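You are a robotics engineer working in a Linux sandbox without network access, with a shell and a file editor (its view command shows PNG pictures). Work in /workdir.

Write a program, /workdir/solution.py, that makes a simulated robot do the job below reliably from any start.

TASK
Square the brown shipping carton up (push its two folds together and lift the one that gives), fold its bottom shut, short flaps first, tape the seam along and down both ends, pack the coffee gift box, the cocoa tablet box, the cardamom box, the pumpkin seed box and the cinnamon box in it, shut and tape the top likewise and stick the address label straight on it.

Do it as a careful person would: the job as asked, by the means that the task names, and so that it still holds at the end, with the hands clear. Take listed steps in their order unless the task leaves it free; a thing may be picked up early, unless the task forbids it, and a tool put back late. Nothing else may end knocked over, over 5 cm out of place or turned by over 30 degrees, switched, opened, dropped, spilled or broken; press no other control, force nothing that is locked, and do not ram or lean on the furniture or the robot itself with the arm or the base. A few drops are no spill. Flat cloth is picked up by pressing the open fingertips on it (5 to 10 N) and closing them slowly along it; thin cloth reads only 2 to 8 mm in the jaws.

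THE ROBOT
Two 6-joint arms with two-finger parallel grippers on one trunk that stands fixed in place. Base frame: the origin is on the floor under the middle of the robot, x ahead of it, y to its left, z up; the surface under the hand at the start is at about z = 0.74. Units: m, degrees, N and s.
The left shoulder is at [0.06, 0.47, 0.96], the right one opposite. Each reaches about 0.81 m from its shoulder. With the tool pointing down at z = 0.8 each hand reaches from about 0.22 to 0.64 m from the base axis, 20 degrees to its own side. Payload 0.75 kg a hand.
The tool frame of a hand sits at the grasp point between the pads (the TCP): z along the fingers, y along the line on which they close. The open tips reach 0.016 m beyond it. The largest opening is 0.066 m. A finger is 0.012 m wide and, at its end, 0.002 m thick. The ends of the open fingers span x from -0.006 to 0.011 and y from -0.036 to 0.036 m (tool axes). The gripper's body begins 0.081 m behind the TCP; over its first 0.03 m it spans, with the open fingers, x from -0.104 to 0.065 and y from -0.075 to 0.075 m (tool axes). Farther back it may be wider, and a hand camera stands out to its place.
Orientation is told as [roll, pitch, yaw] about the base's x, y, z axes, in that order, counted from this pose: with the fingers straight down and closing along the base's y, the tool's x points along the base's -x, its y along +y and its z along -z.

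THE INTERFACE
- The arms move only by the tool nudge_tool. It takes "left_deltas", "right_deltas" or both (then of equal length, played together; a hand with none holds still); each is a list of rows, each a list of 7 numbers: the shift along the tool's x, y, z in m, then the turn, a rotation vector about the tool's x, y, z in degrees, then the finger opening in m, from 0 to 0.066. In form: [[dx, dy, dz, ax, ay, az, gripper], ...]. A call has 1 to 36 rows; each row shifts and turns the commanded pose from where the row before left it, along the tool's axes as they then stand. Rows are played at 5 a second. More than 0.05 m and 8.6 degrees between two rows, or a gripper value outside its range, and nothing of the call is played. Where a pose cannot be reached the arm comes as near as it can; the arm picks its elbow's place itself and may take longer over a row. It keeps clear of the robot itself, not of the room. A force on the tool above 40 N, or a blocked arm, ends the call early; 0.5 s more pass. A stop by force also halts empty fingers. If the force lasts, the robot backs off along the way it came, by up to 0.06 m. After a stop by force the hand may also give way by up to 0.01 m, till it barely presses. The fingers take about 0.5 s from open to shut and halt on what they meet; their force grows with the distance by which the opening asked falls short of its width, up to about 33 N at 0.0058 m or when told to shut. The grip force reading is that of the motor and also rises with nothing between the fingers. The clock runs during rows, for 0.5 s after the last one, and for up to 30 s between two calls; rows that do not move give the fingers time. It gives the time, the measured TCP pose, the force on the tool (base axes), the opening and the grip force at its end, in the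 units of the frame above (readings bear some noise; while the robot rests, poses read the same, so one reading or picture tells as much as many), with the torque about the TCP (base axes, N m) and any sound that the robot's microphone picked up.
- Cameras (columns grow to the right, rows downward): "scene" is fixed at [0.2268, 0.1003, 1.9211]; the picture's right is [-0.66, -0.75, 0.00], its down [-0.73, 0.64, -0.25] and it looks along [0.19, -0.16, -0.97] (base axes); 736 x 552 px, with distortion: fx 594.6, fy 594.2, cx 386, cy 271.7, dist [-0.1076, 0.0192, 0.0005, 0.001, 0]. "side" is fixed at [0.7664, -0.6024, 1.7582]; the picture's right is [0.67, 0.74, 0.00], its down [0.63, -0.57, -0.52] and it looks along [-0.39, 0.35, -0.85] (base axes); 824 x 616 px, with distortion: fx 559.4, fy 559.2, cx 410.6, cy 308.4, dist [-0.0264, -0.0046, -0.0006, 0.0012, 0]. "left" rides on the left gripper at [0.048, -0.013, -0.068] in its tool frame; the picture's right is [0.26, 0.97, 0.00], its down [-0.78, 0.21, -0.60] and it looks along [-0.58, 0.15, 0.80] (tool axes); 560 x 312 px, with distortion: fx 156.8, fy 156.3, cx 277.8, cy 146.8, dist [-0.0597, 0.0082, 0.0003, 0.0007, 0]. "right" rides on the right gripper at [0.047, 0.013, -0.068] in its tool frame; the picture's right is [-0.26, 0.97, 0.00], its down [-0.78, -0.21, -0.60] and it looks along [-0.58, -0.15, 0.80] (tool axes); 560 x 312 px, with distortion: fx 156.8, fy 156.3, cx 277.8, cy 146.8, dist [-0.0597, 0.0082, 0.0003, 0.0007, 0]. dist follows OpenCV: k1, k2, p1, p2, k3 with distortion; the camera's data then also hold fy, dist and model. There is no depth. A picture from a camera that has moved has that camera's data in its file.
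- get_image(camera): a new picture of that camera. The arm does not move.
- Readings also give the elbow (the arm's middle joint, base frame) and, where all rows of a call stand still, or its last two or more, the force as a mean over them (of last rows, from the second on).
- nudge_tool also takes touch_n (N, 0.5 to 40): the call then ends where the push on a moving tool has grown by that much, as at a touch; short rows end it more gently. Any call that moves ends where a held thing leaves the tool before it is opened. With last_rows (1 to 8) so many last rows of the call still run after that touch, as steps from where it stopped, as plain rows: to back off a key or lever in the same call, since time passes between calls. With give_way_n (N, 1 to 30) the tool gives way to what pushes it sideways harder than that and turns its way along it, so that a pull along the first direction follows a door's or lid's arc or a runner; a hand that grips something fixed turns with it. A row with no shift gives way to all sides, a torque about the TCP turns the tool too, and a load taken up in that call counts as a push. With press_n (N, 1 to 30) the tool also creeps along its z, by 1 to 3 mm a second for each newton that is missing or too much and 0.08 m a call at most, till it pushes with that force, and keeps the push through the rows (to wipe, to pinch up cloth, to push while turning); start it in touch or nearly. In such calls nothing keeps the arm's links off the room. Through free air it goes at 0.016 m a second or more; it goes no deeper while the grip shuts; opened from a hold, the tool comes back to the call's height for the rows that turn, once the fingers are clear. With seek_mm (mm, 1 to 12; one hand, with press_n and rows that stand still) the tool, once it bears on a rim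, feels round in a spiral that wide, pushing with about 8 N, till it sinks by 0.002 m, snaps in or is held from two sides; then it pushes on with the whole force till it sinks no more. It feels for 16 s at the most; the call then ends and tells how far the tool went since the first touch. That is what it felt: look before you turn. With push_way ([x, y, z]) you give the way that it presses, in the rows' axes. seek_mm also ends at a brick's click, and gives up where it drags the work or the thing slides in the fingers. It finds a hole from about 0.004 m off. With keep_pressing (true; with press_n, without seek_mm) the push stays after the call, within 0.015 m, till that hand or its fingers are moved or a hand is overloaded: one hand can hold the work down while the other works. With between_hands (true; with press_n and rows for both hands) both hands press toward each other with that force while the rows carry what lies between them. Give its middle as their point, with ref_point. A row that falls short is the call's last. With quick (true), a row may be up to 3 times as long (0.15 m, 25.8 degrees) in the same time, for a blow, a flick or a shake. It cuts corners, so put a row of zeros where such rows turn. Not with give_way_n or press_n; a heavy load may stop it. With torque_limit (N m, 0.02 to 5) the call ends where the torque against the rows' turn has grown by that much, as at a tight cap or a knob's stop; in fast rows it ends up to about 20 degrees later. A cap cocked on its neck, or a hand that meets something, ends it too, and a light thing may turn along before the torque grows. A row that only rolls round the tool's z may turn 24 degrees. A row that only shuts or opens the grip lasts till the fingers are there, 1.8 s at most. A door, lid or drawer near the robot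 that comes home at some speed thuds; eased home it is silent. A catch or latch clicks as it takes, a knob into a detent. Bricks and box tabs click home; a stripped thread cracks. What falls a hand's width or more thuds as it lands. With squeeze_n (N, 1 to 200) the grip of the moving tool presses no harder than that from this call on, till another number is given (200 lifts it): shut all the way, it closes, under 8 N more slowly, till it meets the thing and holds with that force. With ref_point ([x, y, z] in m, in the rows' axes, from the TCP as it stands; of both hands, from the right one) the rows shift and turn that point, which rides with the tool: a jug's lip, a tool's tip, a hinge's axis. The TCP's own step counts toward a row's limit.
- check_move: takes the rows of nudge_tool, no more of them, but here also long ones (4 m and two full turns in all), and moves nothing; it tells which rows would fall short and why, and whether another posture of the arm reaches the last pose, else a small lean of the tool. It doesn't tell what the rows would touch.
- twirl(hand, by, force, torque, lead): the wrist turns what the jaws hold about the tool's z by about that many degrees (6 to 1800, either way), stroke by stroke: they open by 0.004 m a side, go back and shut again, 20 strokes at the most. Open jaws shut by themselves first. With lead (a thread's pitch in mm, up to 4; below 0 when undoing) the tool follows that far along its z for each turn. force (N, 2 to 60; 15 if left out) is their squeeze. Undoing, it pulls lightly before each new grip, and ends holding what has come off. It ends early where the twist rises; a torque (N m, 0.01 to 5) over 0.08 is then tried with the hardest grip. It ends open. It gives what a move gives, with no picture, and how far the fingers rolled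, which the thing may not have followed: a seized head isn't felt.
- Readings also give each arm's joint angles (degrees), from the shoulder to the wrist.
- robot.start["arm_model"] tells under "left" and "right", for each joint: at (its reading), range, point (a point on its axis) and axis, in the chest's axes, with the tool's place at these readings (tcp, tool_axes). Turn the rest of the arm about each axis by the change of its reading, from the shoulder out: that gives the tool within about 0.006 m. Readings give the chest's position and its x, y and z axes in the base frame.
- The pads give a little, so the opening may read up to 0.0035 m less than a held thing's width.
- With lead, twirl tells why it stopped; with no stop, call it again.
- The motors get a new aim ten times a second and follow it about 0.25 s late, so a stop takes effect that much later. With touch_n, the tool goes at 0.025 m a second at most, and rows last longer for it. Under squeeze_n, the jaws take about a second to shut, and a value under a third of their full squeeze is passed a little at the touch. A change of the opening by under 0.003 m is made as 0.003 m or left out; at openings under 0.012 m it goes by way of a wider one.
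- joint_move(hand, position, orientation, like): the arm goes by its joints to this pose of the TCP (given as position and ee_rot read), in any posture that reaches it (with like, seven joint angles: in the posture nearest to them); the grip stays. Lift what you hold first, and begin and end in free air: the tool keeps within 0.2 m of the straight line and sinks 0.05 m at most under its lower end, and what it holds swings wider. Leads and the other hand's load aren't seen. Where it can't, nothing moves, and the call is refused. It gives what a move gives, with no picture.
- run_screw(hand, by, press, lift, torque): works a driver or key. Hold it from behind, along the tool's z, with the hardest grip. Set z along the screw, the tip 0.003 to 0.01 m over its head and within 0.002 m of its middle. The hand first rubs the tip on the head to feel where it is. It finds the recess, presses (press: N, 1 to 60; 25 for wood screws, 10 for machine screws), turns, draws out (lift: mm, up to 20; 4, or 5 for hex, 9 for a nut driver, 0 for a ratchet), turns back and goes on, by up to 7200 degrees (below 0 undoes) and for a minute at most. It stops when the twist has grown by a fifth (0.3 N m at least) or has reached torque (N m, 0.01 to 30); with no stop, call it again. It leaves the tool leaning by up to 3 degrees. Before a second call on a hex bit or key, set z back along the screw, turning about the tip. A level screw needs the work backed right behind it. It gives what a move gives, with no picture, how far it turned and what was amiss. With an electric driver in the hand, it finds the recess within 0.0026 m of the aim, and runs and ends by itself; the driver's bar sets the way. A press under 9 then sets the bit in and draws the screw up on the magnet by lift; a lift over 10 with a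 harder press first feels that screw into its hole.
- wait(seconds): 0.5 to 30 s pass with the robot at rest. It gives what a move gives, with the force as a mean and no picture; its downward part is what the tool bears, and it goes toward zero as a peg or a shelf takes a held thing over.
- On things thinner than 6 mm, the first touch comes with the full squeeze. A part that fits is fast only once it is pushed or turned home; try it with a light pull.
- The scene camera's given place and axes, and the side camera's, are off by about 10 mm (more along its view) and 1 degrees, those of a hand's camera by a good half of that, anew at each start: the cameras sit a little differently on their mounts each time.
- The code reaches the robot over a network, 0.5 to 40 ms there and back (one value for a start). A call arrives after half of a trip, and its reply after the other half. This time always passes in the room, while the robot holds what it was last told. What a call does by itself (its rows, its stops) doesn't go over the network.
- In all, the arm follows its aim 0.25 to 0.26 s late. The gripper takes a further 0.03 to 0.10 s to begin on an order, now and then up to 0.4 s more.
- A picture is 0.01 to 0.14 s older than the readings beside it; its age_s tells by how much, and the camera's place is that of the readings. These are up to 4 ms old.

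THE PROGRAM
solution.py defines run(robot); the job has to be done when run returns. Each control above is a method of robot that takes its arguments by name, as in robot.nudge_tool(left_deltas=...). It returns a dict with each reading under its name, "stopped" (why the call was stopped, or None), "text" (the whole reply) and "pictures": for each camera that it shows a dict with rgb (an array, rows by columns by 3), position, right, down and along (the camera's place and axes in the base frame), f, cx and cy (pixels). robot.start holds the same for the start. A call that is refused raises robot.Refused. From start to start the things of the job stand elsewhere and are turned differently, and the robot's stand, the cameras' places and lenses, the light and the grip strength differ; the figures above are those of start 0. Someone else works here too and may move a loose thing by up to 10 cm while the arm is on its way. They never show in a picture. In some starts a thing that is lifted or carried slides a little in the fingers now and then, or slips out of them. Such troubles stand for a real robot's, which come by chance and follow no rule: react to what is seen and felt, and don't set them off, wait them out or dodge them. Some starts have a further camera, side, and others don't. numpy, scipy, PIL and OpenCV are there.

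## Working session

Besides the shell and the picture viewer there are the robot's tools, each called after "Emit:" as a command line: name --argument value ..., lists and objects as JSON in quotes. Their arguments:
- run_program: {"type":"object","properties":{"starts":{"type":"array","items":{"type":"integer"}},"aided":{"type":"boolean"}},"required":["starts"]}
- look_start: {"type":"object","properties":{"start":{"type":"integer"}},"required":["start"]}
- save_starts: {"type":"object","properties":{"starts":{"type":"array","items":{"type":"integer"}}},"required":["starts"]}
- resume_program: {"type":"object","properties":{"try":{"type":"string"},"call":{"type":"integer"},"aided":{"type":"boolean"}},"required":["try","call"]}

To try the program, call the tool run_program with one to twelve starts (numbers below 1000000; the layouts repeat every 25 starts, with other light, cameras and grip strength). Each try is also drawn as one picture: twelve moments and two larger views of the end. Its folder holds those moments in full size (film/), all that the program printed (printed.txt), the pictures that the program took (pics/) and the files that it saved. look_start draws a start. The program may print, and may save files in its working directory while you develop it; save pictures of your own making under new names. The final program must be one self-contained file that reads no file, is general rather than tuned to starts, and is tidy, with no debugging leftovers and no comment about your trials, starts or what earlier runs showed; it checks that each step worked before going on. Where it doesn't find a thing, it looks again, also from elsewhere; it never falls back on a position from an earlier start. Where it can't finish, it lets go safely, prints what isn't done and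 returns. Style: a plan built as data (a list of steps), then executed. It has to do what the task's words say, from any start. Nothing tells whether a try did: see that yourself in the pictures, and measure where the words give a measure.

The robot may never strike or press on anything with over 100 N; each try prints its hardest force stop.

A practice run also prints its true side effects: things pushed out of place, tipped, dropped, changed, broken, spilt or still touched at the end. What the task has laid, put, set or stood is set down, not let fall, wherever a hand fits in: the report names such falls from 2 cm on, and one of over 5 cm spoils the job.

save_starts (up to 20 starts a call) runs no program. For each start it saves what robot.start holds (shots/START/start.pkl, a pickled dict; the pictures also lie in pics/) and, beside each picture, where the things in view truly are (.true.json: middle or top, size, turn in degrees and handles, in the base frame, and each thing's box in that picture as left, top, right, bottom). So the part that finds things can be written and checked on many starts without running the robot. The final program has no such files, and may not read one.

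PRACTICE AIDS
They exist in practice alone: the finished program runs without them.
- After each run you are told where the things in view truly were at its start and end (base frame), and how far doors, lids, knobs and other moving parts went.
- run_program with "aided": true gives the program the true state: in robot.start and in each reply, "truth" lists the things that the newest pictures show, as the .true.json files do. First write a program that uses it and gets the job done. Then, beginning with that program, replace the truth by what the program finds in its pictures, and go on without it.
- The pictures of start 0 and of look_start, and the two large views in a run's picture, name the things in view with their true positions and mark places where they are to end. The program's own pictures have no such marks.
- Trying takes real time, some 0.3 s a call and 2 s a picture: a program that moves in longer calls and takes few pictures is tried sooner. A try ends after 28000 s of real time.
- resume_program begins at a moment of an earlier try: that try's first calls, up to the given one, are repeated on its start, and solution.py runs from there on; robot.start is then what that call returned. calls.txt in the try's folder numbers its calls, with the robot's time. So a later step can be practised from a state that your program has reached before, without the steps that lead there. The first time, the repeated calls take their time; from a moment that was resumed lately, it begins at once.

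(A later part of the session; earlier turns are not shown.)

```bash
cd /workdir && cat src/d_things.py src/e_job.py
```

```text
# --------------------------------------------------------------------------- the things of the job

LENGTH, WIDTH, FLAP, SHEET = 0.24, 0.17, 0.085, 0.0035  # the carton
LONG_HINGE, SHORT_HINGE = 0.051, 0.047  # from the middle of its walls
LYING = TABLE + SHEET / 2  # the level of the front wall while the carton lies on it
ON_FLAPS = TABLE + LONG_HINGE + FLAP  # the level of the walls' middle, as the carton stands
ON_END = TABLE + (LENGTH + SHEET) / 2
ON_BOTTOM = TABLE + LONG_HINGE + SHEET / 2
UP, SHORTS_IN, SHUT = (0, 0, 0, 0), (0, 0, 90, 90), (90, 90, 90, 90)  # the front, back, right and left upper flaps

# A box's print has 13 strips from end to end. Each has four cells from the edge to the middle line,
# and each cell three digits to the base 36 for its red, blue and light.
Box = namedtuple("Box", "size print")
BOXES = {
    "coffee gift box": Box((0.1, 0.054, 0.04),
        "ebegchfbffbe fbeiekifkifk fbeiekifljgm eadhdihdihdi eadgchgcigci eadd9dd9dd9d fbeeaefbffae "
        "jflkgnkfmkgn miqmirminmhk mirmirmirmiq mirmirmirmir mirmirmirmir mirmirmiqmiq"),
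    "cardamom box": Box((0.07, 0.046, 0.03),
        "bifeiiiinkio cigiinlgplfp dihkhpldmkak dihjhojdkjbj cigihmiejidh ciggikjhnjgm iimiinkiokip "
        "ljqljqljqljq ljrljrljrljr ljqljrljrliq hilhilhilhil bifbigdiidii aiebigdiidih"),
    "pumpkin seed box": Box((0.075, 0.048, 0.032),
        "nann8mn8mn8n n8lo6ko6kn7k n8mn7ln7ln7m n8nn7nn7nn7m n8nn7on6mn6m n9nn7on7nn7n mbomapmapmao "
        "mgqmgrmeplco ljrlirlfokcm ljsljrkinkhn ljslkrjlniml ljsljskkqklp ljrljsljrljr"),
    "cinnamon box": Box((0.09, 0.04, 0.028),
        "xhgxhiwhixhi xggxfiwfjwfi tdjtcjtcktdk oenofpofqngq oeonfpnfqngq qalqampbmpbm qakpbnoepnfp "
        "pdmngqnhpoho ofonhoqfjseh oenogoqflrfk qblpdnofopfo q9kq9lpbmpcn qakq9lpcnpdo"),
    "cocoa tablet box": Box((0.095, 0.052, 0.036),
        "tbisacrd9qea xbftagubcsce wbgsdkpgoohp sdkohqmirmir qfmmirmionil qgmmirmirmjr seknhqmismis "
        "vbhsdkogpnhq wceubgubgsci seardcrdbrdc ohhnhmnhmnhm pg7pf9ofaofa qg0pf5pf9pf8"),
}

PLATE = span((-0.3, -0.7, TABLE), (0.185, 0.7, 0.83))  # on which the arms stand
LOOSE = (0.03, 0.03, 10)  # how far a thing may be off the place where it is looked for


def carton_blocks(opening, bottom_flaps=(0,) * 4, top_flaps=(0,) * 4):
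    """Walls and flaps about the front wall's middle: x toward the top, y along that wall and z toward the back wall."""
    side = vec(0, -cos(opening), sin(opening))
    walls = ((0 * Y, Y, LENGTH, LONG_HINGE), (WIDTH * side, -Y, LENGTH, LONG_HINGE),
             ((WIDTH * side - LENGTH * Y) / 2, -side, WIDTH, SHORT_HINGE),
             ((WIDTH * side + LENGTH * Y) / 2, side, WIDTH, SHORT_HINGE))
    blocks = []
    for (middle, along, length, hinge), *angles in zip(walls, bottom_flaps, top_flaps):
        inward = vec(0, -along[2], along[1])
        blocks.append([middle, hinge * X, length / 2 * along, SHEET / 2 * inward])
        for way, angle in zip((-X, X), angles):
            out, face = way * cos(angle) + inward * sin(angle), inward * cos(angle) - way * sin(angle)
            blocks.append([middle + hinge * way + FLAP / 2 * out, FLAP / 2 * out, (length / 2 - 0.002) * along,
                           SHEET / 2 * face])
    return np.array(blocks)


def placed_carton(level, x, y, yaw, opening, *upper_flaps):
    if level == LYING:
        return placed(carton_blocks(opening), vec(x, y, level), rot_z(yaw))
    along, across = heading(yaw), heading(yaw - 90)
    front = vec(x, y, level) - WIDTH / 2 * heading(yaw + opening - 180)
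    axes = np.column_stack([-along, -Z, across] if level == ON_END else [-Z, along, across])
    return placed(carton_blocks(opening, upper_flaps, SHUT if level == ON_BOTTOM else UP), front, axes)


class Site(namedtuple("Site", "centre yaw level opening", defaults=(90,))):
    """Where the carton is; as it stands, 'along' runs with its seam and 'across' toward its back wall."""
    along = property(lambda self: heading(self.yaw))
    across = property(lambda self: heading(self.yaw + self.opening - 180))

    def at(self, along, across, up):
        return self.centre + along * self.along + across * self.across + (self.level + up) * Z


class Carton(Shape):
    """The carton at a site with its upper flaps folded in by some angles, and by how much its angles are in doubt."""
    site = property(lambda self: Site(self.centre, self.yaw, self.level, self.value[3]))
    flaps = property(lambda self: self.value[4:])

    def __init__(self, site, flaps=UP, wall_doubt=3, flap_doubt=4):
        self.level, lies = site.level, site.level == LYING
        super().__init__(partial(placed_carton, site.level), ("card", "table" if lies else "not card"),
                         (*site.centre[:2], site.yaw, site.opening, *flaps), (*LOOSE, wall_doubt, *[0 if lies else flap_doubt] * 4))


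def clearance(blocks, obstacles, shifts=np.zeros((1, 3))):
    """For each shift of the blocks, how far they keep from the obstacles that stand as high; negative if they overlap."""
    ways = np.array([heading(yaw) for yaw in range(0, 360, 10)] + [-Z]).T
    own, other = (way * part[:, 0] @ ways + np.abs(part[:, 1:] @ ways).sum(1) for way, part in ((1, blocks), (-1, obstacles)))
    return -(own[:, None] + other + (shifts @ ways)[:, None, None]).min(3).max((1, 2))


def disc_blocks(centre, radius, half_height):
    return [block(centre, rot_z(turn), (radius * cos(11.25), radius * sin(11.25), half_height))
            for turn in np.arange(0, 180, 22.5)]


# The tape gun about the middle of its handle: x toward the roller, z along the roll's axis.
GUN_REDS = np.array([span((-0.062, -0.01, -0.0135), (0.062, 0.01, 0.0135)), *disc_blocks(vec(0.1245, 0.024, 0.023), 0.0385, 0.001)])
GUN_TAPE = np.array([span((0.17, -0.04, -0.023), (0.23, -0.014, 0.027)), *disc_blocks(vec(0.2313, -0.031, 0.002), 0.019, 0.025),
                     *disc_blocks(vec(0.1275, 0.024, 0.002), 0.052, 0.025)])
GUN_BULK = np.array([GUN_REDS[0], span((0.07, -0.028, -0.029), (0.178, 0.076, 0.029)), span((0.178, -0.04, -0.029), (0.242, 0.01, 0.029))])
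GUN_LEVEL = TABLE + 0.029
GUN_RESTS = ((0, 0, 0.029), (180, -2, 0.023), (90, -7.5, 0.018), (270, -20, 0.031), (270, 49, 0.168))  # roll, pitch, handle's height


def lying_gun(x, y, yaw, blocks=GUN_REDS):
    return placed(blocks, vec(x, y, GUN_LEVEL), rot_z(yaw))


def fallen_gun(x, y, yaw, roll, pitch, height):
    blocks = [GUN_REDS[0], span((0.056, -0.033, -0.029), (0.18, 0.018, -0.026)), *GUN_TAPE]
    return placed(blocks, vec(x, y, TABLE + height), rot_z(yaw) @ rot_y(pitch) @ rot_x(roll))


def lying_box(x, y, yaw, *size):
    return block(vec(x, y, TABLE + size[2] / 2), rot_z(yaw), vec(*size) / 2)[None]


def lying_label(x, y, yaw, z=0.815):
    return block(vec(x, y, z), rot_z(yaw), (0.057, 0.038, 0.0002))[None]


def standing_feeder(x, y, yaw):
    return np.vstack([placed([span((-0.085, -0.06, 0), (0.033, 0.06, 0.075))], vec(x, y, TABLE), rot_z(yaw)), lying_label(x, y, yaw)])


def on_table(build, *fixed):
    """A shape that is told by its outline against the table."""
    return Shape(build, ("not table", "table"), (0.45, 0, 0, *fixed), LOOSE + (0,) * len(fixed))


def put(shape, place):
    shape.value[:len(place)] = shape.prior[:len(place)] = place


def around(shape, far, step, turn, turn_step):
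    """Places (x, y, yaw) within some distance and angle of the shape's."""
    near = np.arange(-far, far + step / 2, step)
    return shape.value[:3] + grid(near, near, np.arange(-turn, turn + turn_step / 2, turn_step))


def turned(spots, yaws):
    return np.c_[np.repeat(spots[:, :2], len(yaws), axis=0), np.tile(yaws, len(spots))]


def printed(name):
    """The colours on the top of a box, cell by cell."""
    digits = vec(*(int(digit, 36) for digit in BOXES[name].print.replace(" ", ""))).reshape(13, 4, 3)
    return np.float32(0.065 * (digits[:, [0, 1, 2, 3, 2, 1, 0]].reshape(-1, 3) - 20))


def top_colours(view, box, places):
    """For each place, the colours that the view has where the cells of the box's top would be."""
    top = box.blocks[0]
    face = grid(np.linspace(-0.85, 0.85, 13), np.linspace(-0.8, 0.8, 7)) @ top[1:3] @ rot_z(box.yaw) + (top[0, 2] + top[3, 2]) * Z
    soft = cv2.GaussianBlur(view.colours, (0, 0), 0.0025 * view.focal[0] / norm(view.eye - top[0]))
    return np.concatenate([view.sample(soft, view.project(laid(face, places[at:at + 200]))) for at in range(0, len(places), 200)])


def correlation(colours, look, strips):
    """How well each of the colour patterns goes with the look, when so many strips of them are levelled out one by one."""
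    seen, known = (pattern.reshape(len(pattern), strips, -1, 3) for pattern in (colours, look[None]))
    seen, known = (pattern - pattern.mean(2, keepdims=True) for pattern in (seen, known))
    return np.maximum((seen * known).sum((1, 2, 3)), 0) / np.sqrt((seen ** 2).sum((1, 2, 3)) * (known ** 2).sum() + 1e-3)


def search(views, shape, places, grain, reaches=(8, 4, 3)):
    """Put the shape at that one of the places which suits the views best, and fit it there; returns its match."""
    if not len(places):
        return 0
    put(shape, places[np.argmax(sum(likelihoods(view, shape, places, grain) for view in views))])
    return match(fit([(view, shape) for view in views], [shape], reaches))


def recognise(view, box, look, places):
    """Put the box near that one of the places where its top has most of the look; returns how much, up to 1."""
    if not len(places):
        return 0
    for step, kept in ((0.003, 20), (0.001, 1), (0.001, 1)):
        colours = top_colours(view, box, places)
        alike = correlation(colours, look, 1) * ramp(np.linalg.norm((colours - look).mean(1)[:, :2], axis=1), 0.5, 0.25)
        if kept == 1:
            alike *= np.sqrt(correlation(colours, look, 13))
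        best = places[np.argsort(-alike)[:kept]]
        put(box, best[0])
        places = (best[:, None] - best[0] + around(box, 2 * step, step, 2000 * step, 1000 * step)).reshape(-1, 3)
    return alike.max()


def spots_of(view, taken, near_edge, colour, z, far=0.74):
    """Points at the height z over the table, round which the view has the colour and none of the blocks taken."""
    spots = grid(np.arange(near_edge + 0.01, far, 0.008), np.arange(-0.7, 0.7, 0.008), [z])
    spots = spots[evidence(view, colour, spots[:, None] + grid([-0.007, 0, 0.007], [-0.007, 0, 0.007], [0])) > 0.7]
    spots = spots[evidence(view, "table", spots[:, None] + [0.1 * heading(yaw) for yaw in range(0, 360, 20)]) > 0.25]
    return spots[~covers(taken, view.eye, spots - view.eye)]


def table_edge(view):
    """The x at which the table begins."""
    xs = np.arange(0.4, 0.18, -0.002)
    blue = view.sample(view.shade("table"), view.project(grid(xs, np.arange(-0.55, 0.55, 0.02), [TABLE]).reshape(len(xs), -1, 3)))
    return xs[np.argmax(np.append(blue.mean(1)[:-1] < 0.15, True))]


# --------------------------------------------------------------------------- the job and its survey

SURVEY = ((0, 35, 75, 55, 80, 115), (-5, 10, 120, 65, 80, -30), (50, 45, 45, 0, 95, 15),
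          (45, 0, 130, 25, 10, -20), (80, 55, 30, -45, 105, -100), (80, 5, 125, -65, 55, -75))
FOUND, SURE = 0.55, 0.78  # shares of a thing's outline or look that match
CROSS = np.array([Z, X + Z, Z - X])  # the middle and both ends of a block's top
Taken = namedtuple("Taken", "arm name pose")


class Job:
    """The robot and what is known of the things."""
    site = property(lambda self: self.carton.site)

    def __init__(self, robot):
        self.rig = Rig(robot)
        self.eyes = Eyes(self.rig)
        self.near_edge = None  # of the table
        self.carton = None
        self.loose = {"tape gun": Shape(lying_gun, ("red", "not red"), (0.45, 0, 0), LOOSE),
                      "address label": Shape(lying_label, ("white", "not white"), (0.45, 0, 0), LOOSE),
                      **{name: on_table(lying_box, *box.size) for name, box in BOXES.items()}}  # what lies on the table
        self.taken = None  # which arm holds which of these, and in what pose it took it
        self.stroke = None  # of the tape gun
        self.gun_place = None  # the pose in which it was taken, till it lies there again

    def obstacles(self, names):
        """The blocks that those loose things take up; the label stands for its feeder."""
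        bulk = {"address label": standing_feeder, "tape gun": partial(lying_gun, blocks=GUN_BULK)}
        return np.vstack([np.zeros((0, 4, 3))] + [bulk.get(name, self.loose[name].build)(*self.loose[name].value) for name in names])

    def all_but(self, name):
        return np.vstack([self.obstacles(self.loose.keys() - {name}), self.carton.blocks, [PLATE]])

    def room_for(self, site, left=None, right=None, margin=0.015):
        """The nearest site to that one where the carton, and hands in those poses, are in reach and clear of the loose things."""
        hands = [(arm, pose) for arm, pose in zip(self.rig.arms.values(), (left, right)) if pose]
        blocks = np.vstack([Carton(site).blocks] + [hand_at(pose) for _, pose in hands])
        shifts = grid(np.arange(-0.08, 0.035, 0.01), np.arange(-0.08, 0.145, 0.01), [0])
        shifts = shifts[site.centre[0] + shifts[:, 0] > self.near_edge + 0.075]
        strain = vec(*(sum(arm.strain(shifted(pose, shift)) for arm, pose in hands) for shift in shifts))
        room = np.minimum(clearance(blocks, np.vstack([self.obstacles(self.loose), [PLATE]]), shifts), margin)
        return site._replace(centre=site.centre + shifts[np.argmin(np.linalg.norm(shifts * (1.5, 1, 1), axis=1) + 3 * strain - 10 * room)])

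    def inspect(self, *shapes, far=0.12, turn=32):
        """Look at the carton from both hands and from above, and keep the shape that suits best; returns the view from above."""
        self.rig.swing(*(Pose(vec(0.29, -0.02 - 0.33 * arm.sign, 1.09), rot_z(68 * arm.sign) @ DOWN, OPEN)
                         for arm in self.rig.arms.values()))
        views = [self.eyes.look(camera) for camera in ("scene", *SIDES)]

        def fitted(shape, searched, reaches):
            search(searched, shape, around(shape, far, 0.01, turn, 4), 0.01, reaches)
            sightings = fit([(view, shape) for view in views], [shape, *(view.guesses[-1] for view in views[1:])], (10, 5, 3))
            report(self, shape, views, sightings)
            return match(sightings), shape

        fits = [fitted(deepcopy(shape), views[:1], (8, 4, 3)) for shape in shapes]
        if max(merit for merit, _ in fits) < 0.52:
            fits += [fitted(deepcopy(shape), searched, (14,)) for shape in shapes for searched in (views, views[1:])]
        merit, shape = max(fits, key=lambda pair: pair[0])
        require(merit > 0.4, "the carton does not look as it should")
        self.carton = shape
        self.update(views[0])
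        return views[0]

    def glance(self, flaps=SHUT):
        """Follow up from above where the standing carton has slid to; returns the view, if the carton shows in it."""
        view, shape = self.eyes.look(), Carton(self.site, flaps, 1, 0)
        sightings = fit([(view, shape)], [shape], (16, 8, 3))
        report(self, shape, [view], sightings)
        if match(sightings) > 0.4:
            self.carton = shape
            return view
        return None

    def match_at(self, view, name, places):
        """Put a loose thing at that one of the places which suits the view best; returns how well it does, and the place."""
        shape = self.loose[name]
        merit = recognise(view, shape, printed(name), places) if name in BOXES else search([view], shape, places, 0.007)
        return merit, tuple(shape.value)

    def all_over(self, view, name):
        """The places on the table where the view has the colour of a loose thing."""
        spots = partial(spots_of, view, self.carton.blocks, self.near_edge)
        if name in BOXES:
            return turned(spots("not table", TABLE + BOXES[name].size[2]), np.arange(0, 360, 12))
        if name == "tape gun":
            return turned(spots("red", 0.78), np.arange(0, 360, 8))
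        return turned(spots("white", 0.815), np.arange(90, 270, 8))

    def find(self, view, name):
        """Look for a loose thing where it was, and then all over the table; returns whether it shows."""
        shape, before = self.loose[name], self.loose[name].value.copy()
        merit, place = self.match_at(view, name, around(shape, 0.012, 0.004, 12, 4))
        confirmed(self, name, view, merit)
        if merit < SURE:
            merit, place = max((merit, place), self.match_at(view, name, self.all_over(view, name)))
        put(shape, place if merit > FOUND else before)
        return merit > FOUND

    def update(self, view):
        """Follow up the loose things whose places are in sight; returns those found."""
        return [name for name, shape in self.loose.items()
                if view.shows(shape.blocks[0, 0] + CROSS @ shape.blocks[0, 1:]).all() and self.find(view, name)]

    def hover_over(self, name, arm, grasp, height):
        """Bring the hand over a loose thing, wherever it has been put meanwhile; returns the pose in which to take it."""
        shape, move = self.loose[name], partial(self.rig.swing_one, arm)
        for _ in range(4):
            move(PARKED)
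            view = self.eyes.look()
            if name not in self.update(view):
                self.find(view, name)
            aimed, centre, yaw = grasp(shape), shape.centre, shape.yaw
            move([backed(aimed, 0.12), backed(aimed, height)])
            self.rig.settle(arm.side)
            view = self.eyes.look(arm.side)
            if self.find(view, name) and norm(shape.centre - centre) < 0.025 and abs(wrap(shape.yaw - yaw)) < 20:
                seen(self, name, view)
                turn = rot_z(shape.yaw - yaw)
                return Pose(shape.centre + turn @ (aimed.p - centre), turn @ aimed.R, aimed.gap)
            move(backed(aimed, 0.12))
        raise Trouble(f"the {name} is not to be found")


def survey(job):
    """Find the things and, from pictures of them in many postures, the faults of the arms and cameras."""
    rig, eyes = job.rig, job.eyes
    rig.swing(PARKED, PARKED)
    before = eyes.look()
    job.near_edge, job.carton = table_edge(before), Carton(Site(vec(0.45, 0.05, 0), 0, LYING, 2), wall_doubt=0)
    search([before], job.carton, around(job.carton, 0.24, 0.015, 44, 4), 0.012)
    require(match(fit([(before, job.carton)], [job.carton, eyes.scene], (8, 4, 3))) > 0.5, "the flat carton is not to be seen")
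    marks = [job.carton] + [shape for name, shape in job.loose.items() if job.find(before, name)]
    views = []
    for side in SIDES:
        for q in SURVEY:
            rig.swing(**{side: Posture(q)})
            views.append(eyes.look(side))
        rig.swing(**{side: PARKED})
    after = eyes.look()
    marks = [shape for shape in marks if match([Sighting(after, shape, 3)]) > 0.8 * match([Sighting(before, shape, 3)])]
    require(job.carton in marks, "the carton has been moved")
    require(calibrate(job, views, after, marks), "the pictures from the hands do not agree with the one from above")
    job.near_edge = table_edge(after)
    for name in job.loose:
        require(any(job.find(view, name) for view in [after] + views), f"the {name} is not to be seen")


def calibrate(job, views, scene, marks):
    arms, fingers = job.rig.arms.values(), [(view, Fingers()) for view in views]
    fit(fingers, [arm.mount for arm in arms], (22, 12, 5))
    guesses = [job.eyes.scene, *marks, *(guess for arm in arms for guess in (arm.offsets, arm.seat))]
    fit([(view, job.carton) for view in views] + [(scene, shape) for shape in marks], guesses, (36, 20, 10))
    guesses += [arm.mount for arm in arms] + [view.guesses[-1] for view in views]
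    sightings = fit([(view, shape) for view in views + [scene] for shape in marks] + fingers, guesses, (6, 3))
    return all(match([s for s in sightings if s.view.arm is arm and s.shape is job.carton]) > 0.5 for arm in arms)
```

```bash
cd /workdir && cat src/i_pack.py && cat dev/droptest.py tools/full.sh tools/res.sh
```

```text
# --------------------------------------------------------------------------- turning over and packing

def on_long_walls(site, grip, roll, squeeze):
    """Fingertips on both long walls, at grip (along, up) from their middle before the carton was rolled by that angle.

    The right ones press midway between the left ones, so that both of these bear and the carton cannot swing."""
    turn, pitch = rotation(-roll * site.across), roll / 10  # the fingertips hold only end on
    return [tips_at(site.at(0, way * (WIDTH / 2 - squeeze), 0) + turn @ (grip[0] * site.along + grip[1] * Z),
                    turn @ aim(-way * site.across * cos(pitch) + site.along * sin(pitch), x=site.along), gap)
            for way, gap in ((1, 0.064), (-1, 0.014))]


def roll_carton(job, site, grip):
    """Press the carton between both hands, and roll it a quarter turn to stand at that site."""
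    rig, start, end = job.rig, job.site, job.room_for(site, *on_long_walls(site, grip, 90, -0.015))
    if start.level in (end.level, ON_BOTTOM):
        return

    def held(roll, lift, squeeze=0.004):
        share, level = roll / 90, (start if roll < 45 else end).level
        site = Site(start.centre + share * (end.centre - start.centre), start.yaw + share * wrap(end.yaw - start.yaw),
                    level + lift * (0.97 - level))
        return on_long_walls(site, grip, roll, squeeze)

    rig.swing(*map(Arm.start_of, rig.arms.values(), zip(held(0, 1, -0.03), held(0, 0), held(45, 1), held(90, 1), held(90, 0))))
    rig.move(*held(0, 0, -0.02))
    rig.settle()
    rig.move(*held(0, 0), step=0.004, rest=2)
    forces('squeezed'); angles()
    rig.follow([held(roll, lift) for roll, lift in ((0, 0.3), (8, 0.7), (20, 1), (35, 1))], step=0.012, turn=5)
    forces('rolled'); angles()
    rig.follow([held(roll, lift) for roll, lift in ((50, 1), (70, 1), (82, 0.7), (90, 0.25))], step=0.012, turn=5)
    forces('rolled'); angles()
    rig.move(*held(90, 0), step=0.005)
    forces('down'); angles()
    rig.move(*held(90, 0, -0.025), step=0.008)
    rig.move(*held(90, 1, -0.04))
    job.inspect(*(Carton(site, UP if site.level == ON_BOTTOM else SHUT) for site in (end, start)))
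    require(job.site.level == end.level, "the carton has not rolled over")


Slot = namedtuple("Slot", "along across height roll pitches")  # the hand leans so as to fit between the flaps
FLOOR = TABLE + 2 * SHEET


def holding_box(size, slot, pitch, centre, axes):
    """The tool's pose on a box with this centre and these axes; a negative pitch leans as a positive, the hand turned round."""
    fingers = aim(-Z * cos(pitch) - X * sin(abs(pitch)), x=X if pitch >= 0 else -X)
    return Pose(centre + axes @ vec(-0.15 * slot.along, 0, size[2] / 2 - 0.007), axes @ fingers, min(size[1] + 0.016, OPEN))


def on_box(job, arm, name, slot, box):
    """The pose in which to take the lying box, from whichever end suits the arm and the things around."""
    size = 2 * np.linalg.norm(box.blocks[0, 1:], axis=1)

    def merit(pose):
        q = np.array([arm.joints_for(arm.eased(backed(pose, height))) for height in (0, 0.07)])
        freedom = min((q - JOINT_MIN).min(), (JOINT_MAX - q).min(), q[:, 4].min(), 25) - abs(q[0, 5]) / 30
        room = clearance(hand_at(pose), job.all_but(name))[0]
        return freedom + 2000 * min(room, 0.015) - 1000 * arm.strain(pose)

    return max((holding_box(size, slot, pitch, box.blocks[0, 0], rot_z(box.yaw + turn))
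                for pitch in slot.pitches for turn in (0, 180)), key=merit)


def drag_clear(job, arm, name, grasp):
    """Press on a box and slide it to the nearest place where the fingers fit beside it."""
    box, others, move = job.loose[name], job.all_but(name), partial(job.rig.move_one, arm)
    shifts = grid(np.arange(-0.08, 0.085, 0.01), np.arange(-0.08, 0.085, 0.01), [0])
    shifts = shifts[box.centre[0] + shifts[:, 0] > job.near_edge + 0.06]
    room = np.minimum(clearance(hand_at(grasp), others, shifts), 0.015)
    room += sum(np.minimum(clearance(box.blocks, others, share * shifts), 0.005) for share in (0.3, 0.6, 1))
    strain = vec(*(arm.strain(shifted(grasp, shift)) for shift in shifts))
    shift = shifts[np.argmax(10 * room - np.linalg.norm(shifts, axis=1) - 3 * strain)]
    top = tips_at(box.blocks[0, 0] + box.blocks[0, 3], grasp.R, 0.02)
    move([top._replace(p=arm.goal.p), backed(top, 0.015)], step=0.012)
    move([shifted(top, -0.012 * Z), shifted(top, 1.15 * shift - 0.012 * Z), shifted(top, shift + 0.02 * Z)], step=0.005)
    move(backed(shifted(top, shift), 0.11))
    log('dragged', mm(shift))


def pack_box(job, name, slot):
    """Take a box from the table and set it down in its slot in the carton."""
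    rig, box = job.rig, job.loose[name]
    arm, size = rig.left if box.centre[1] > 0 else rig.right, BOXES[name].size
    move, site, outward = partial(rig.move_one, arm), job.site, np.sign(slot.across) * job.site.across
    for _ in range(3):
        grasp = job.hover_over(name, arm, partial(on_box, job, arm, name, slot), 0.078)
        log('room', mm(clearance(hand_at(grasp), job.all_but(name))))
        if clearance(hand_at(grasp), job.all_but(name))[0] > -0.003:
            break
        drag_clear(job, arm, name, grasp)
    move(backed(grasp, 0.035), step=0.012)
    rig.settle(arm.side)
    move(grasp, step=0.008)
    rig.grip(**{arm.side: 0})
    job.taken = Taken(arm, name, grasp)
    move(shifted(grasp, 0.05 * Z, 0), step=0.012)
    boxlog(name, arm, 'lifted')
    require(abs(arm.gap - size[1]) < 0.006, f"the {name} is not between the fingers")

    centre = flat(site.at(slot.along, slot.across, 0))
    centre[2] = FLOOR + slot.height + (size[1] * sin(slot.roll) + size[2] * cos(slot.roll)) / 2
    pitch = min(slot.pitches, key=lambda pitch: abs(sin(pitch) + grasp.R[2, 0]))
    down = holding_box(size, slot, pitch, centre, rot_z(site.yaw) @ rot_x(-np.sign(slot.across) * slot.roll))._replace(gap=0)
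    inward = -np.sign(slot.along) * site.along
    way_in = [Pose(vec(*(down.p + aside * outward + ahead * inward)[:2], max(z, down.p[2] + 0.012)), down.R, 0)
              for aside, ahead, z in ((-0.02, 0.025, 1), (-0.01, 0.02, 0.945), (0.005, 0.015, 0.9), (0.005, 0.012, 0.86),
                                      (-0.008, 0.006, 0.835), (-0.006, 0, 0.815), (0, 0, 0))]
    high = Pose(flat(grasp.p) + Z, grasp.R, 0)
    rig.swing_one(arm, [high, way_in[0]])
    rig.settle(arm.side)
    boxlog(name, arm, 'over')
    require(abs(arm.gap - size[1]) < 0.006, f"the {name} has slipped from the fingers")
    move(way_in[1:], step=0.01)
    boxlog(name, arm, 'in')
    move(down, step=0.005, rest=2)
    boxlog(name, arm, 'down')
    job.taken = None
    rig.grip(**{arm.side: grasp.gap})
    boxlog(name, arm, 'open')
    move([pose._replace(gap=grasp.gap) for pose in way_in[::-1]], step=0.012)
    boxlog(name, arm, 'out')
    arm.trim[:] = 0
    rig.swing_one(arm, [high, PARKED])
    view = job.glance(UP)
    require(view, "the carton is not where it was")
    require(name not in job.update(view), f"the {name} is not in the carton")
    del job.loose[name]


def fold_top_short_flaps(job, along):
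    """Fold both short flaps in, wedge them with the right hand's open fingers, and shut the back flap on them with the left."""
    rig, site = job.rig, job.site
    if job.carton.flaps[:2].min() > 70:
        return

    def upright(point, lean, gap=OPEN):
        return tips_at(point, aim(site.across * sin(lean) - Z * cos(lean), x=-site.across), gap)

    def folded(angle, off=0):
        far = on_flap(site.at(-LENGTH / 2, 0.008, SHORT_HINGE), -site.along, angle, 0.071, off)
        return (on_short_flap(site, 1, angle, np.interp(angle, (30, 90), (0.06, 0.045)), 57, off),
                upright(far + OPEN / 2 * site.along, 6))

    def wedge(along, across, up, lean=15, gap=OPEN):
        return upright(site.at(along, across, SHORT_HINGE + up), lean, gap)

    def trapping(angle, off=0):
        return on_long_flaps(site, angle, along, off)[0]

    come_down_to(rig, folded(0, 0.02))
    rig.follow([folded(angle) for angle in (0, 15, 30, 45, 60, 75, 90, 105)], step=0.006)
    angles('both'); wedgelog()
    rig.move(folded(124)[0], [wedge(-0.004, 0, -0.025, 10), wedge(0, -0.008, -0.04)], step=0.005)
    rig.move(right=wedge(0.001 - rig.right.lag @ site.along, -0.008, -0.039 - rig.right.lag[2] / 2), step=0.005)
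    angles('wedge'); wedgelog()
    rig.move(left=[folded(90)[0], backed(folded(90)[0], 0.04), shifted(backed(folded(90)[0], 0.04), 0.09 * Z)], step=0.012)
    angles('left out'); wedgelog()
    rig.move(left=[shifted(trapping(0, 0.02), 0.06 * Z), trapping(0, 0.02)], step=0.015)
    rig.move(left=[trapping(angle) for angle in (0, 15, 30, 45, 60, 75)], step=0.006)
    angles('trap')
    rig.grip(right=0.02)
    angles('narrow')
    rig.move(right=[backed(rig.right.goal, 0.07), wedge(-0.02, -0.05, 0.13, 10, 0)], step=0.01)
    rig.move(left=[trapping(angle) for angle in (90, TRAPPED)], step=0.006)
    rig.swing(right=PARKED)
    angles('right out')
    view = job.glance((0, 88, 90, 90))
    require(view and abs(rig.left.tips[2] - site.level - LONG_HINGE) < 0.012 and lid_shows(view, job.site, 1),
            "the back flap does not lie on the short ones")
exec(open('/workdir/dev/h.py').read())
def drop_gun(job,k):
    rig,arm=job.rig,job.rig.right
    if job.gun_place: raise Halt()
    take_gun(job)
    if k%3:
        rig.leap(arm,HANGING_HIGH); rig.move(right=with_roller_at(vec(0.48,-0.4,1 if k%3==1 else .88),165,75),step=0.02,turn=5)
    rig.grip(right=.03); job.taken=None; arm.trim[:]=0
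    rig.move(right=backed(arm.goal,.06)); gunlog('dropped'); rig.swing(right=PARKED)
def run(robot):
    k0=int(abs(robot.start['left_position'][0])*1e4)
    plan=[PLAN[0]]+[s for k in range(3) for s in (('drop',[partial(drop_gun,k=k0+k)]),('get',[retrieve_gun]))]
    globals()['PLAN']=plan; lib.review=lambda job:None; globals()['review']=lambda job:None
    drive(robot,most=2)
#!/bin/bash
printf "exec(open('/workdir/dev/h.py').read())\ndef run(robot): drive(robot,most=${1:-3})\n" > /workdir/solution.py
#!/bin/bash
# res.sh run call upto [most]
printf "exec(open('/workdir/dev/h.py').read())\ndef run(robot): drive(robot,('$1',$2),'$3',${4:-1})\n" > /workdir/solution.py
```

```bash
cd /workdir && cat src/b_motion.py
```

```text
# --------------------------------------------------------------------------- arms

SIDES = ("left", "right")
JOINT_MIN = vec(-175, -104, 2, -175, -105, -175)
JOINT_MAX = vec(175, 70, 178, 175, 126, 175)
ELBOW = vec(0.06, 0, 0.3)  # from the shoulder, with the upper arm upright
FOREARM = 0.3
HAND = 0.1997  # from the wrist to the tool's centre point
REACH = 0.565  # the wrist is kept this near to the shoulder
FRICTION = vec(0.15, 0.8, 0.36, 0.12, 0.17, 0.2)  # how far each joint trails its command
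SAG_WRIST = vec(0, 2.7, 0.8, 0, 0, 0)  # how far it sags for each metre of lever to the wrist
SAG_HAND = vec(0, 0.7, 1.0, 1.8, 1.5, 0)  # and from there to the fingers
GIVE = vec(0.32, 0.32, 0.17, 0.72, 0.3, 3)  # how far it gives for each newton metre
ROWS_PER_CALL = 36
Posture = namedtuple("Posture", "q gap", defaults=(OPEN,))
PARKED = Posture((-30, -40, 120, 0, 90, 0))  # out of the scene camera's view of the table


def hand_blocks(gap):
    """Fingers, then the body of a hand, in the tool's axes."""
    fingers = [span((-wide, way * gap / 2, start), (wide, way * (gap / 2 + thick), end)) for way in (1, -1)
               for wide, thick, start, end in ((0.011, 0.008, 0, TIP), (0.019, 0.018, -0.025, 0), (0.029, 0.028, -0.08, -0.025))]
    return np.array(fingers + [span((-0.025, -0.075, -0.107), (0.025, 0.075, -0.081)),
                               span((-0.113, -0.023, -0.145), (-0.04, 0.023, -0.098)),
                               span((0.03, -0.03, -0.1), (0.065, 0.03, -0.075)),
                               span((-0.045, -0.03, -0.235), (0.035, 0.03, -0.1))])


def hand_at(pose):
    return placed(hand_blocks(pose.gap), pose.p, pose.R)


def link_block(start, end, across, half):
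    return block((start + end) / 2, aim(end - start, y=across), (half, half, norm(end - start) / 2 + half))


class Arm:
    """One arm: its kinematics, its readings and what it has been told."""

    def __init__(self, side):
        self.side = side
        self.sign = 1 if side == "right" else -1
        self.shoulder = vec(0.06, -0.47 * self.sign, 0.96)
        self.offsets = Guess([0] * 6, [1.5, 1, 1.5, 2.5, 2.5, 2.5])  # of the joints from their readings
        self.seat = Guess([0] * 6, [0.007, 0.007, 0.004, 0.25, 0.25, 0.01])  # shift and tilt of the shoulder
        self.mount = Guess([0] * 6, [0.004, 0.004, 0.006, 0.6, 0.6, 0.6])  # shift and turn of the hand camera
        self.told = self.q = self.gap = self.squeeze = None  # as read
        self.goal_q = self.goal_gap = None  # where it is meant to be
        self.sent = None  # the commanded pose that brings it there
        self.way = np.zeros(6)  # in which sense each joint moved last
        self.trim = np.zeros(6)  # what a load adds to the joints' sag
        self.adrift = False  # whether the robot's command may differ from the one sent

    def read(self, reply):
        angles = Rotation.from_euler("xyz", reply[self.side + "_ee_rot"], degrees=True)
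        self.told = Pose(vec(*reply[self.side + "_position"]), angles.as_matrix() @ DOWN)
        self.q = np.delete(vec(*reply[self.side + "_joint angles"]), 2)
        self.gap, self.squeeze = reply[self.side + "_finger_gap"], reply[self.side + "_grip_force"]

    @property
    def pose(self):
        return self.corrected(self.told, self.q)

    @property
    def goal(self):
        return self.pose_at(self.goal_q, self.goal_gap)

    @property
    def tips(self):
        return self.pose.p + TIP * self.pose.R[:, 2]

    @property
    def lag(self):
        """How far the tool stands off its goal, which is how hard it presses."""
        return self.pose.p - self.goal.p

    def ideal(self, q):
        """Elbow, wrist and tool points from the shoulder, the tool's axes and the joints' axes of a faultless arm."""
        s = self.sign
        turret = rot_z(s * q[0])
        forearm = turret @ rot_y(q[1] + q[2])
        twisted = forearm @ rot_z(s * q[3])
        R = twisted @ rot_y(q[4]) @ rot_z(s * q[5])
        elbow = turret @ rot_y(q[1]) @ ELBOW
        wrist = elbow + FOREARM * forearm[:, 2]
        axes = np.array([s * Z, turret[:, 1], turret[:, 1], s * forearm[:, 2], twisted[:, 1], s * R[:, 2]])
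        return np.array([elbow, wrist, wrist + HAND * R[:, 2]]), R, axes

    def links(self, q):
        """Elbow, wrist and tool points and the tool's axes when the joints read q."""
        points, R, _ = self.ideal(q + self.offsets.value)
        tilt = rotation(self.seat.value[3:])
        return points @ tilt.T + self.shoulder + self.seat.value[:3], tilt @ R

    def pose_at(self, q, gap=None):
        points, R = self.links(q)
        return Pose(points[2], R, gap)

    def corrected(self, told, q):
        (points, R, _), real = self.ideal(q), self.pose_at(q)
        return Pose(real.p + told.p - self.shoulder - points[2], real.R @ R.T @ told.R)

    def blocks(self, q, gap):
        """The hand's blocks, then forearm and upper arm."""
        (elbow, wrist, tool), R = self.links(q)
        across = heading(self.sign * q[0] + 90)
        return np.vstack([hand_at(Pose(tool, R, gap)),
                          [link_block(elbow, wrist, across, 0.033), link_block(self.shoulder, elbow, across, 0.04)]])

    def reach(self, pose):
        return norm(pose.p - HAND * pose.R[:, 2] - self.shoulder - self.seat.value[:3])

    def strain(self, pose):
        return max(self.reach(pose) - REACH, 0)

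    def eased(self, pose):
        """The pose, leaned about its fingertips as far toward the shoulder as it takes to reach it."""
        if self.reach(pose) <= REACH:
            return pose
        fingers, length = pose.R[:, 2], HAND + TIP
        tips = pose.p + TIP * fingers
        ray = tips - self.shoulder - self.seat.value[:3]
        most = np.arccos(min((ray @ ray + length ** 2 - REACH ** 2) / (2 * norm(ray) * length), 1))
        lean = np.degrees(np.arccos(fingers @ unit(ray)) - most)
        return tips_at(tips, rotation(lean * unit(np.cross(fingers, ray))) @ pose.R, pose.gap)

    def joints_for(self, pose, near=None):
        """Joint readings for the pose, with the wrist nearest to near or least twisted; None if it is too far away."""
        s, tilt = self.sign, rotation(self.seat.value[3:])
        w = (pose.p - HAND * pose.R[:, 2] - self.shoulder - self.seat.value[:3]) @ tilt
        upper, slant = norm(ELBOW), np.degrees(np.arctan2(ELBOW[0], ELBOW[2]))
        c = (w @ w - upper ** 2 - FOREARM ** 2) / (2 * upper * FOREARM)
        if abs(c) > 1:
            return None
        bend = np.degrees(np.arccos(c))
        lean = np.degrees(np.arctan2(np.hypot(w[0], w[1]), w[2])
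                          - np.arctan2(FOREARM * sin(bend), upper + FOREARM * c))
        M = (tilt @ rot_z(yaw_of(w)) @ rot_y(lean + bend)).T @ pose.R
        twist, roll = yaw_of(M[:, 2]), yaw_of((-M[2, 0], M[2, 1]))
        pitch = np.degrees(np.arccos(np.clip(M[2, 2], -1, 1)))
        arm = (s * yaw_of(w), lean - slant, bend + slant)
        both = (vec(*arm, s * twist, pitch, s * roll), vec(*arm, s * twist + 180, -pitch, s * roll + 180))
        return min((wrap(q - self.offsets.value) for q in both),
                   key=lambda q: abs(q[3]) + 10 * max(-35 - q[4], 0) if near is None else np.abs(wrap(q - near))[3:].sum())

    def along_line(self, start, end, q, count):
        """Joint readings from q on, in so many steps along the straight way between two poses."""
        angles = [q]
        for share in np.arange(1, count + 1) / count:
            angles.append(self.joints_for(between(start, end, share), angles[-1]))
            require(within_limits(angles[-1]), f"the {self.side} arm cannot follow the way to {end.p.round(2)}")
        return np.array(angles)

    def ways_along(self, path):
        """With the wrist bent either way: how far the joints keep off their limits along the poses, and the first posture."""
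        path = [self.eased(pose) for pose in path]
        q = self.joints_for(path[0])
        for angles in ([q], [self.joints_for(path[0], wrap(q + (0, 0, 0, 180, -2 * q[4], 180)))]):
            for pose in path[1:]:
                angles.append(angles[-1] + wrap(self.joints_for(pose, angles[-1]) - angles[-1]))
            yield np.minimum(angles - JOINT_MIN, JOINT_MAX - angles)[:, 3:].min(), Posture(tuple(angles[0]), path[0].gap)

    def start_of(self, path):
        return max(self.ways_along(path))[1]

    def pushing(self, pose, force):
        """The pose to aim at so that the fingertips push with that force when they are held in the pose."""
        q = self.joints_for(self.eased(pose), self.goal_q)
        (elbow, wrist, tool), R, axes = self.ideal(q)
        levers = tool + TIP * R[:, 2] - np.array([0 * Z, 0 * Z, elbow, wrist, wrist, wrist])
        return self.pose_at(q + GIVE * (np.cross(axes, levers) @ force), pose.gap)

    def command_for(self, q, way):
        """The pose to command so that the soft joints come to rest at q."""
        (elbow, wrist, tool), _, axes = self.ideal(q)
        hubs = np.array([0 * Z, 0 * Z, elbow, wrist, wrist, wrist])
        lift = SAG_WRIST * np.cross(axes, wrist - hubs)[:, 2] + SAG_HAND * np.cross(axes, tool - wrist)[:, 2]
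        points, R, _ = self.ideal(np.clip(q + lift + FRICTION * way + self.trim, JOINT_MIN + 0.5, JOINT_MAX - 0.5))
        return Pose(self.shoulder + points[2], R)

    def row_to(self, q, gap):
        """The next row of a nudge, which takes the arm on to the joint angles q."""
        self.way = np.clip(self.way + (q - self.goal_q) / 0.15, -1, 1)
        self.goal_q, self.goal_gap = q, gap
        new, old = self.command_for(q, self.way), self.sent
        shift, turn = old.R.T @ (new.p - old.p), rotvec(old.R.T @ new.R)
        shift *= min(1, 0.049 / max(norm(shift), 1e-9))
        turn *= min(1, 8.5 / max(norm(turn), 1e-9))
        self.sent = Pose(old.p + old.R @ shift, old.R @ rotation(turn))
        return [*map(float, shift), *map(float, turn), float(np.clip(gap, 0, OPEN))]

    def rest_where_it_is(self, gap, stopped=True):
        """A hand that was stopped is commanded to the pose at which it stands; the other one keeps the command that holds it."""
        self.goal_q, self.goal_gap, self.adrift = self.q, gap, True
        self.sent = self.told if stopped else self.command_for(self.q, self.way)


def within_limits(q):
    return q is not None and bool((q > JOINT_MIN).all() and (q < JOINT_MAX).all())


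class Rig:
    """Moves both arms along paths of poses."""

    def __init__(self, robot):
        self.robot = robot
        self.arms = {side: Arm(side) for side in SIDES}
        self.left, self.right = self.arms.values()
        self.sounds = []
        for arm in self.arms.values():
            arm.read(robot.start)
            arm.rest_where_it_is(OPEN)

    def call(self, name, **arguments):
        reply = getattr(self.robot, name)(**arguments)
        if "left_position" in reply:
            for arm in self.arms.values():
                arm.read(reply)
        for heard in re.findall(r"heard: (.*)", reply["text"]):
            self.sounds += re.findall(r"\w+", heard)
        for side in re.findall(r"(left|right) hand out of reach", reply["text"]):
            self.arms[side].adrift = True
        return reply

    def anchor(self, side):
        """Tell an arm in free air its pose outright, as rows only ever add to the pose commanded before."""
        arm = self.arms[side]
        if arm.adrift or np.abs(arm.goal_q - arm.q).max() > 8:
            pose = arm.command_for(arm.goal_q, arm.way)
            angles = Rotation.from_matrix(pose.R @ DOWN).as_euler("xyz", degrees=True)
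            try:
                self.call("joint_move", hand=side, position=pose.p.tolist(), orientation=angles.tolist(),
                          like=np.insert(arm.goal_q, 2, 0).tolist())
                arm.sent, arm.adrift = pose, False
            except self.robot.Refused:
                pass

    def leap(self, arm, posture):
        """Go to a posture through a straight wrist, where rows would leave open which way it bends."""
        arm.goal_q = vec(*posture.q)
        self.anchor(arm.side)
        require(np.abs(arm.goal_q - arm.q).max() < 15, f"the {arm.side} arm has not come to its posture")

    def plan(self, paths, step, turn, by_joints):
        """Joint angles and finger openings, row by row, for paths that both arms follow together."""
        rows = {side: [] for side in paths}
        here = {side: (self.arms[side].goal, self.arms[side].goal_q) for side in paths}
        for index in range(max(map(len, paths.values()))):
            legs, count = {}, 1
            for side, path in paths.items():
                arm, (start, q0) = self.arms[side], here[side]
                end = path[min(index, len(path) - 1)]
                if isinstance(end, Posture):
                    end, q1 = arm.pose_at(vec(*end.q), end.gap), vec(*end.q)
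                else:
                    end = arm.eased(Pose(*(old if new is None else new for old, new in zip(start, end))))
                    q1 = arm.joints_for(end)
                require(not by_joints or within_limits(q1), f"the {side} arm cannot reach {end.p.round(2)}")
                samples = [arm.pose_at(q) for q in np.linspace(q0, q1, 13)] if by_joints else [start, end]
                pace = max(max(norm(b.p - a.p) / step, norm(rotvec(a.R.T @ b.R)) / turn)
                           for a, b in zip(samples, samples[1:]))
                count = max(count, int(np.ceil(max(pace * (len(samples) - 1), by_joints and np.abs(q1 - q0).max() / 12))))
                legs[side] = start, end, q0, q1
            for count in (count, 2 * count, 3 * count):
                parts = {side: np.linspace(q0, q1, count + 1) if by_joints else self.arms[side].along_line(start, end, q0, count)
                         for side, (start, end, q0, q1) in legs.items()}
                fastest = max(np.abs(np.diff(part, axis=0)).max() for part in parts.values())
                if fastest < 16:
                    break
            require(fastest < 60, "a wrist cannot follow its way")
            for side, (_, end, _, _) in legs.items():
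                rows[side] += [(q, end.gap) for q in parts[side][1:]]
                here[side] = end, parts[side][-1]
        return rows

    def play(self, rows):
        """Play planned rows; returns why the robot stopped, or None."""
        while len(next(iter(rows.values()))):
            deltas = {side + "_deltas": [self.arms[side].row_to(*row) for row in part[:ROWS_PER_CALL]]
                      for side, part in rows.items()}
            stopped, done = self.call("nudge_tool", **deltas)["stopped"], ROWS_PER_CALL
            if stopped:
                at = re.search(r"row (\d+)", stopped)
                done = min(int(at.group(1)) if at else done, len(next(iter(deltas.values()))))
                for side, part in rows.items():
                    self.arms[side].rest_where_it_is(part[max(done - 1, 0)][1], f"({side} hand)" in stopped or len(rows) == 1)
                if "left the tool" not in stopped:
                    return stopped
                rows = {side: part[:done] + part[max(done - 1, 0):] for side, part in rows.items()}
            rows = {side: part[done:] for side, part in rows.items()}
        return None

    def move(self, left=None, right=None, step=0.025, turn=6, rest=1, by_joints=False):
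        """Move to a pose or through a list of poses, by at most step and turn a row, and rest some rows."""
        paths = {side: path if isinstance(path, list) else [path]
                 for side, path in zip(SIDES, (left, right)) if path is not None}
        rows = self.plan(paths, step, turn, by_joints)
        return self.play({side: part + part[-1:] * rest for side, part in rows.items()})

    def swing(self, left=None, right=None):
        """Move through free air by the joints."""
        stopped = self.move(left, right, step=0.04, turn=8, rest=2, by_joints=True)
        require(not stopped, f"an arm was stopped on its way: {stopped}")
        for side, path in zip(SIDES, (left, right)):
            if path is not None:
                self.anchor(side)

    def move_one(self, arm, path, **pace):
        return self.move(**{arm.side: path}, **pace)

    def swing_one(self, arm, path):
        self.swing(**{arm.side: path})

    def follow(self, pairs, **pace):
        """Move both hands through a list of pairs of poses."""
        return self.move(*map(list, zip(*pairs)), **pace)

    def back_off(self, distance, gap=None):
        self.move(*(backed(arm.goal, distance, gap) for arm in self.arms.values()))

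    def grip(self, rest=4, **gaps):
        self.move(**{side: Pose(None, None, gap) for side, gap in gaps.items()}, rest=rest)

    def settle(self, *sides, tries=2):
        """In free air, take out what the arms stand off their goals."""
        for side in sides or SIDES:
            self.anchor(side)
        for _ in range(tries):
            rows = {}
            for side in sides or SIDES:
                arm = self.arms[side]
                error = arm.goal_q - arm.q
                if norm(arm.lag) > 0.0015 or np.abs(error[3:]).max() > 0.7:
                    arm.trim = np.clip(arm.trim + error, -4, 4)
                    arm.way = np.where(np.abs(error) > 0.12, np.sign(error), arm.way)
                    rows[side] = [(arm.goal_q, arm.goal_gap)] * 2
            if rows:
                self.play(rows)
```

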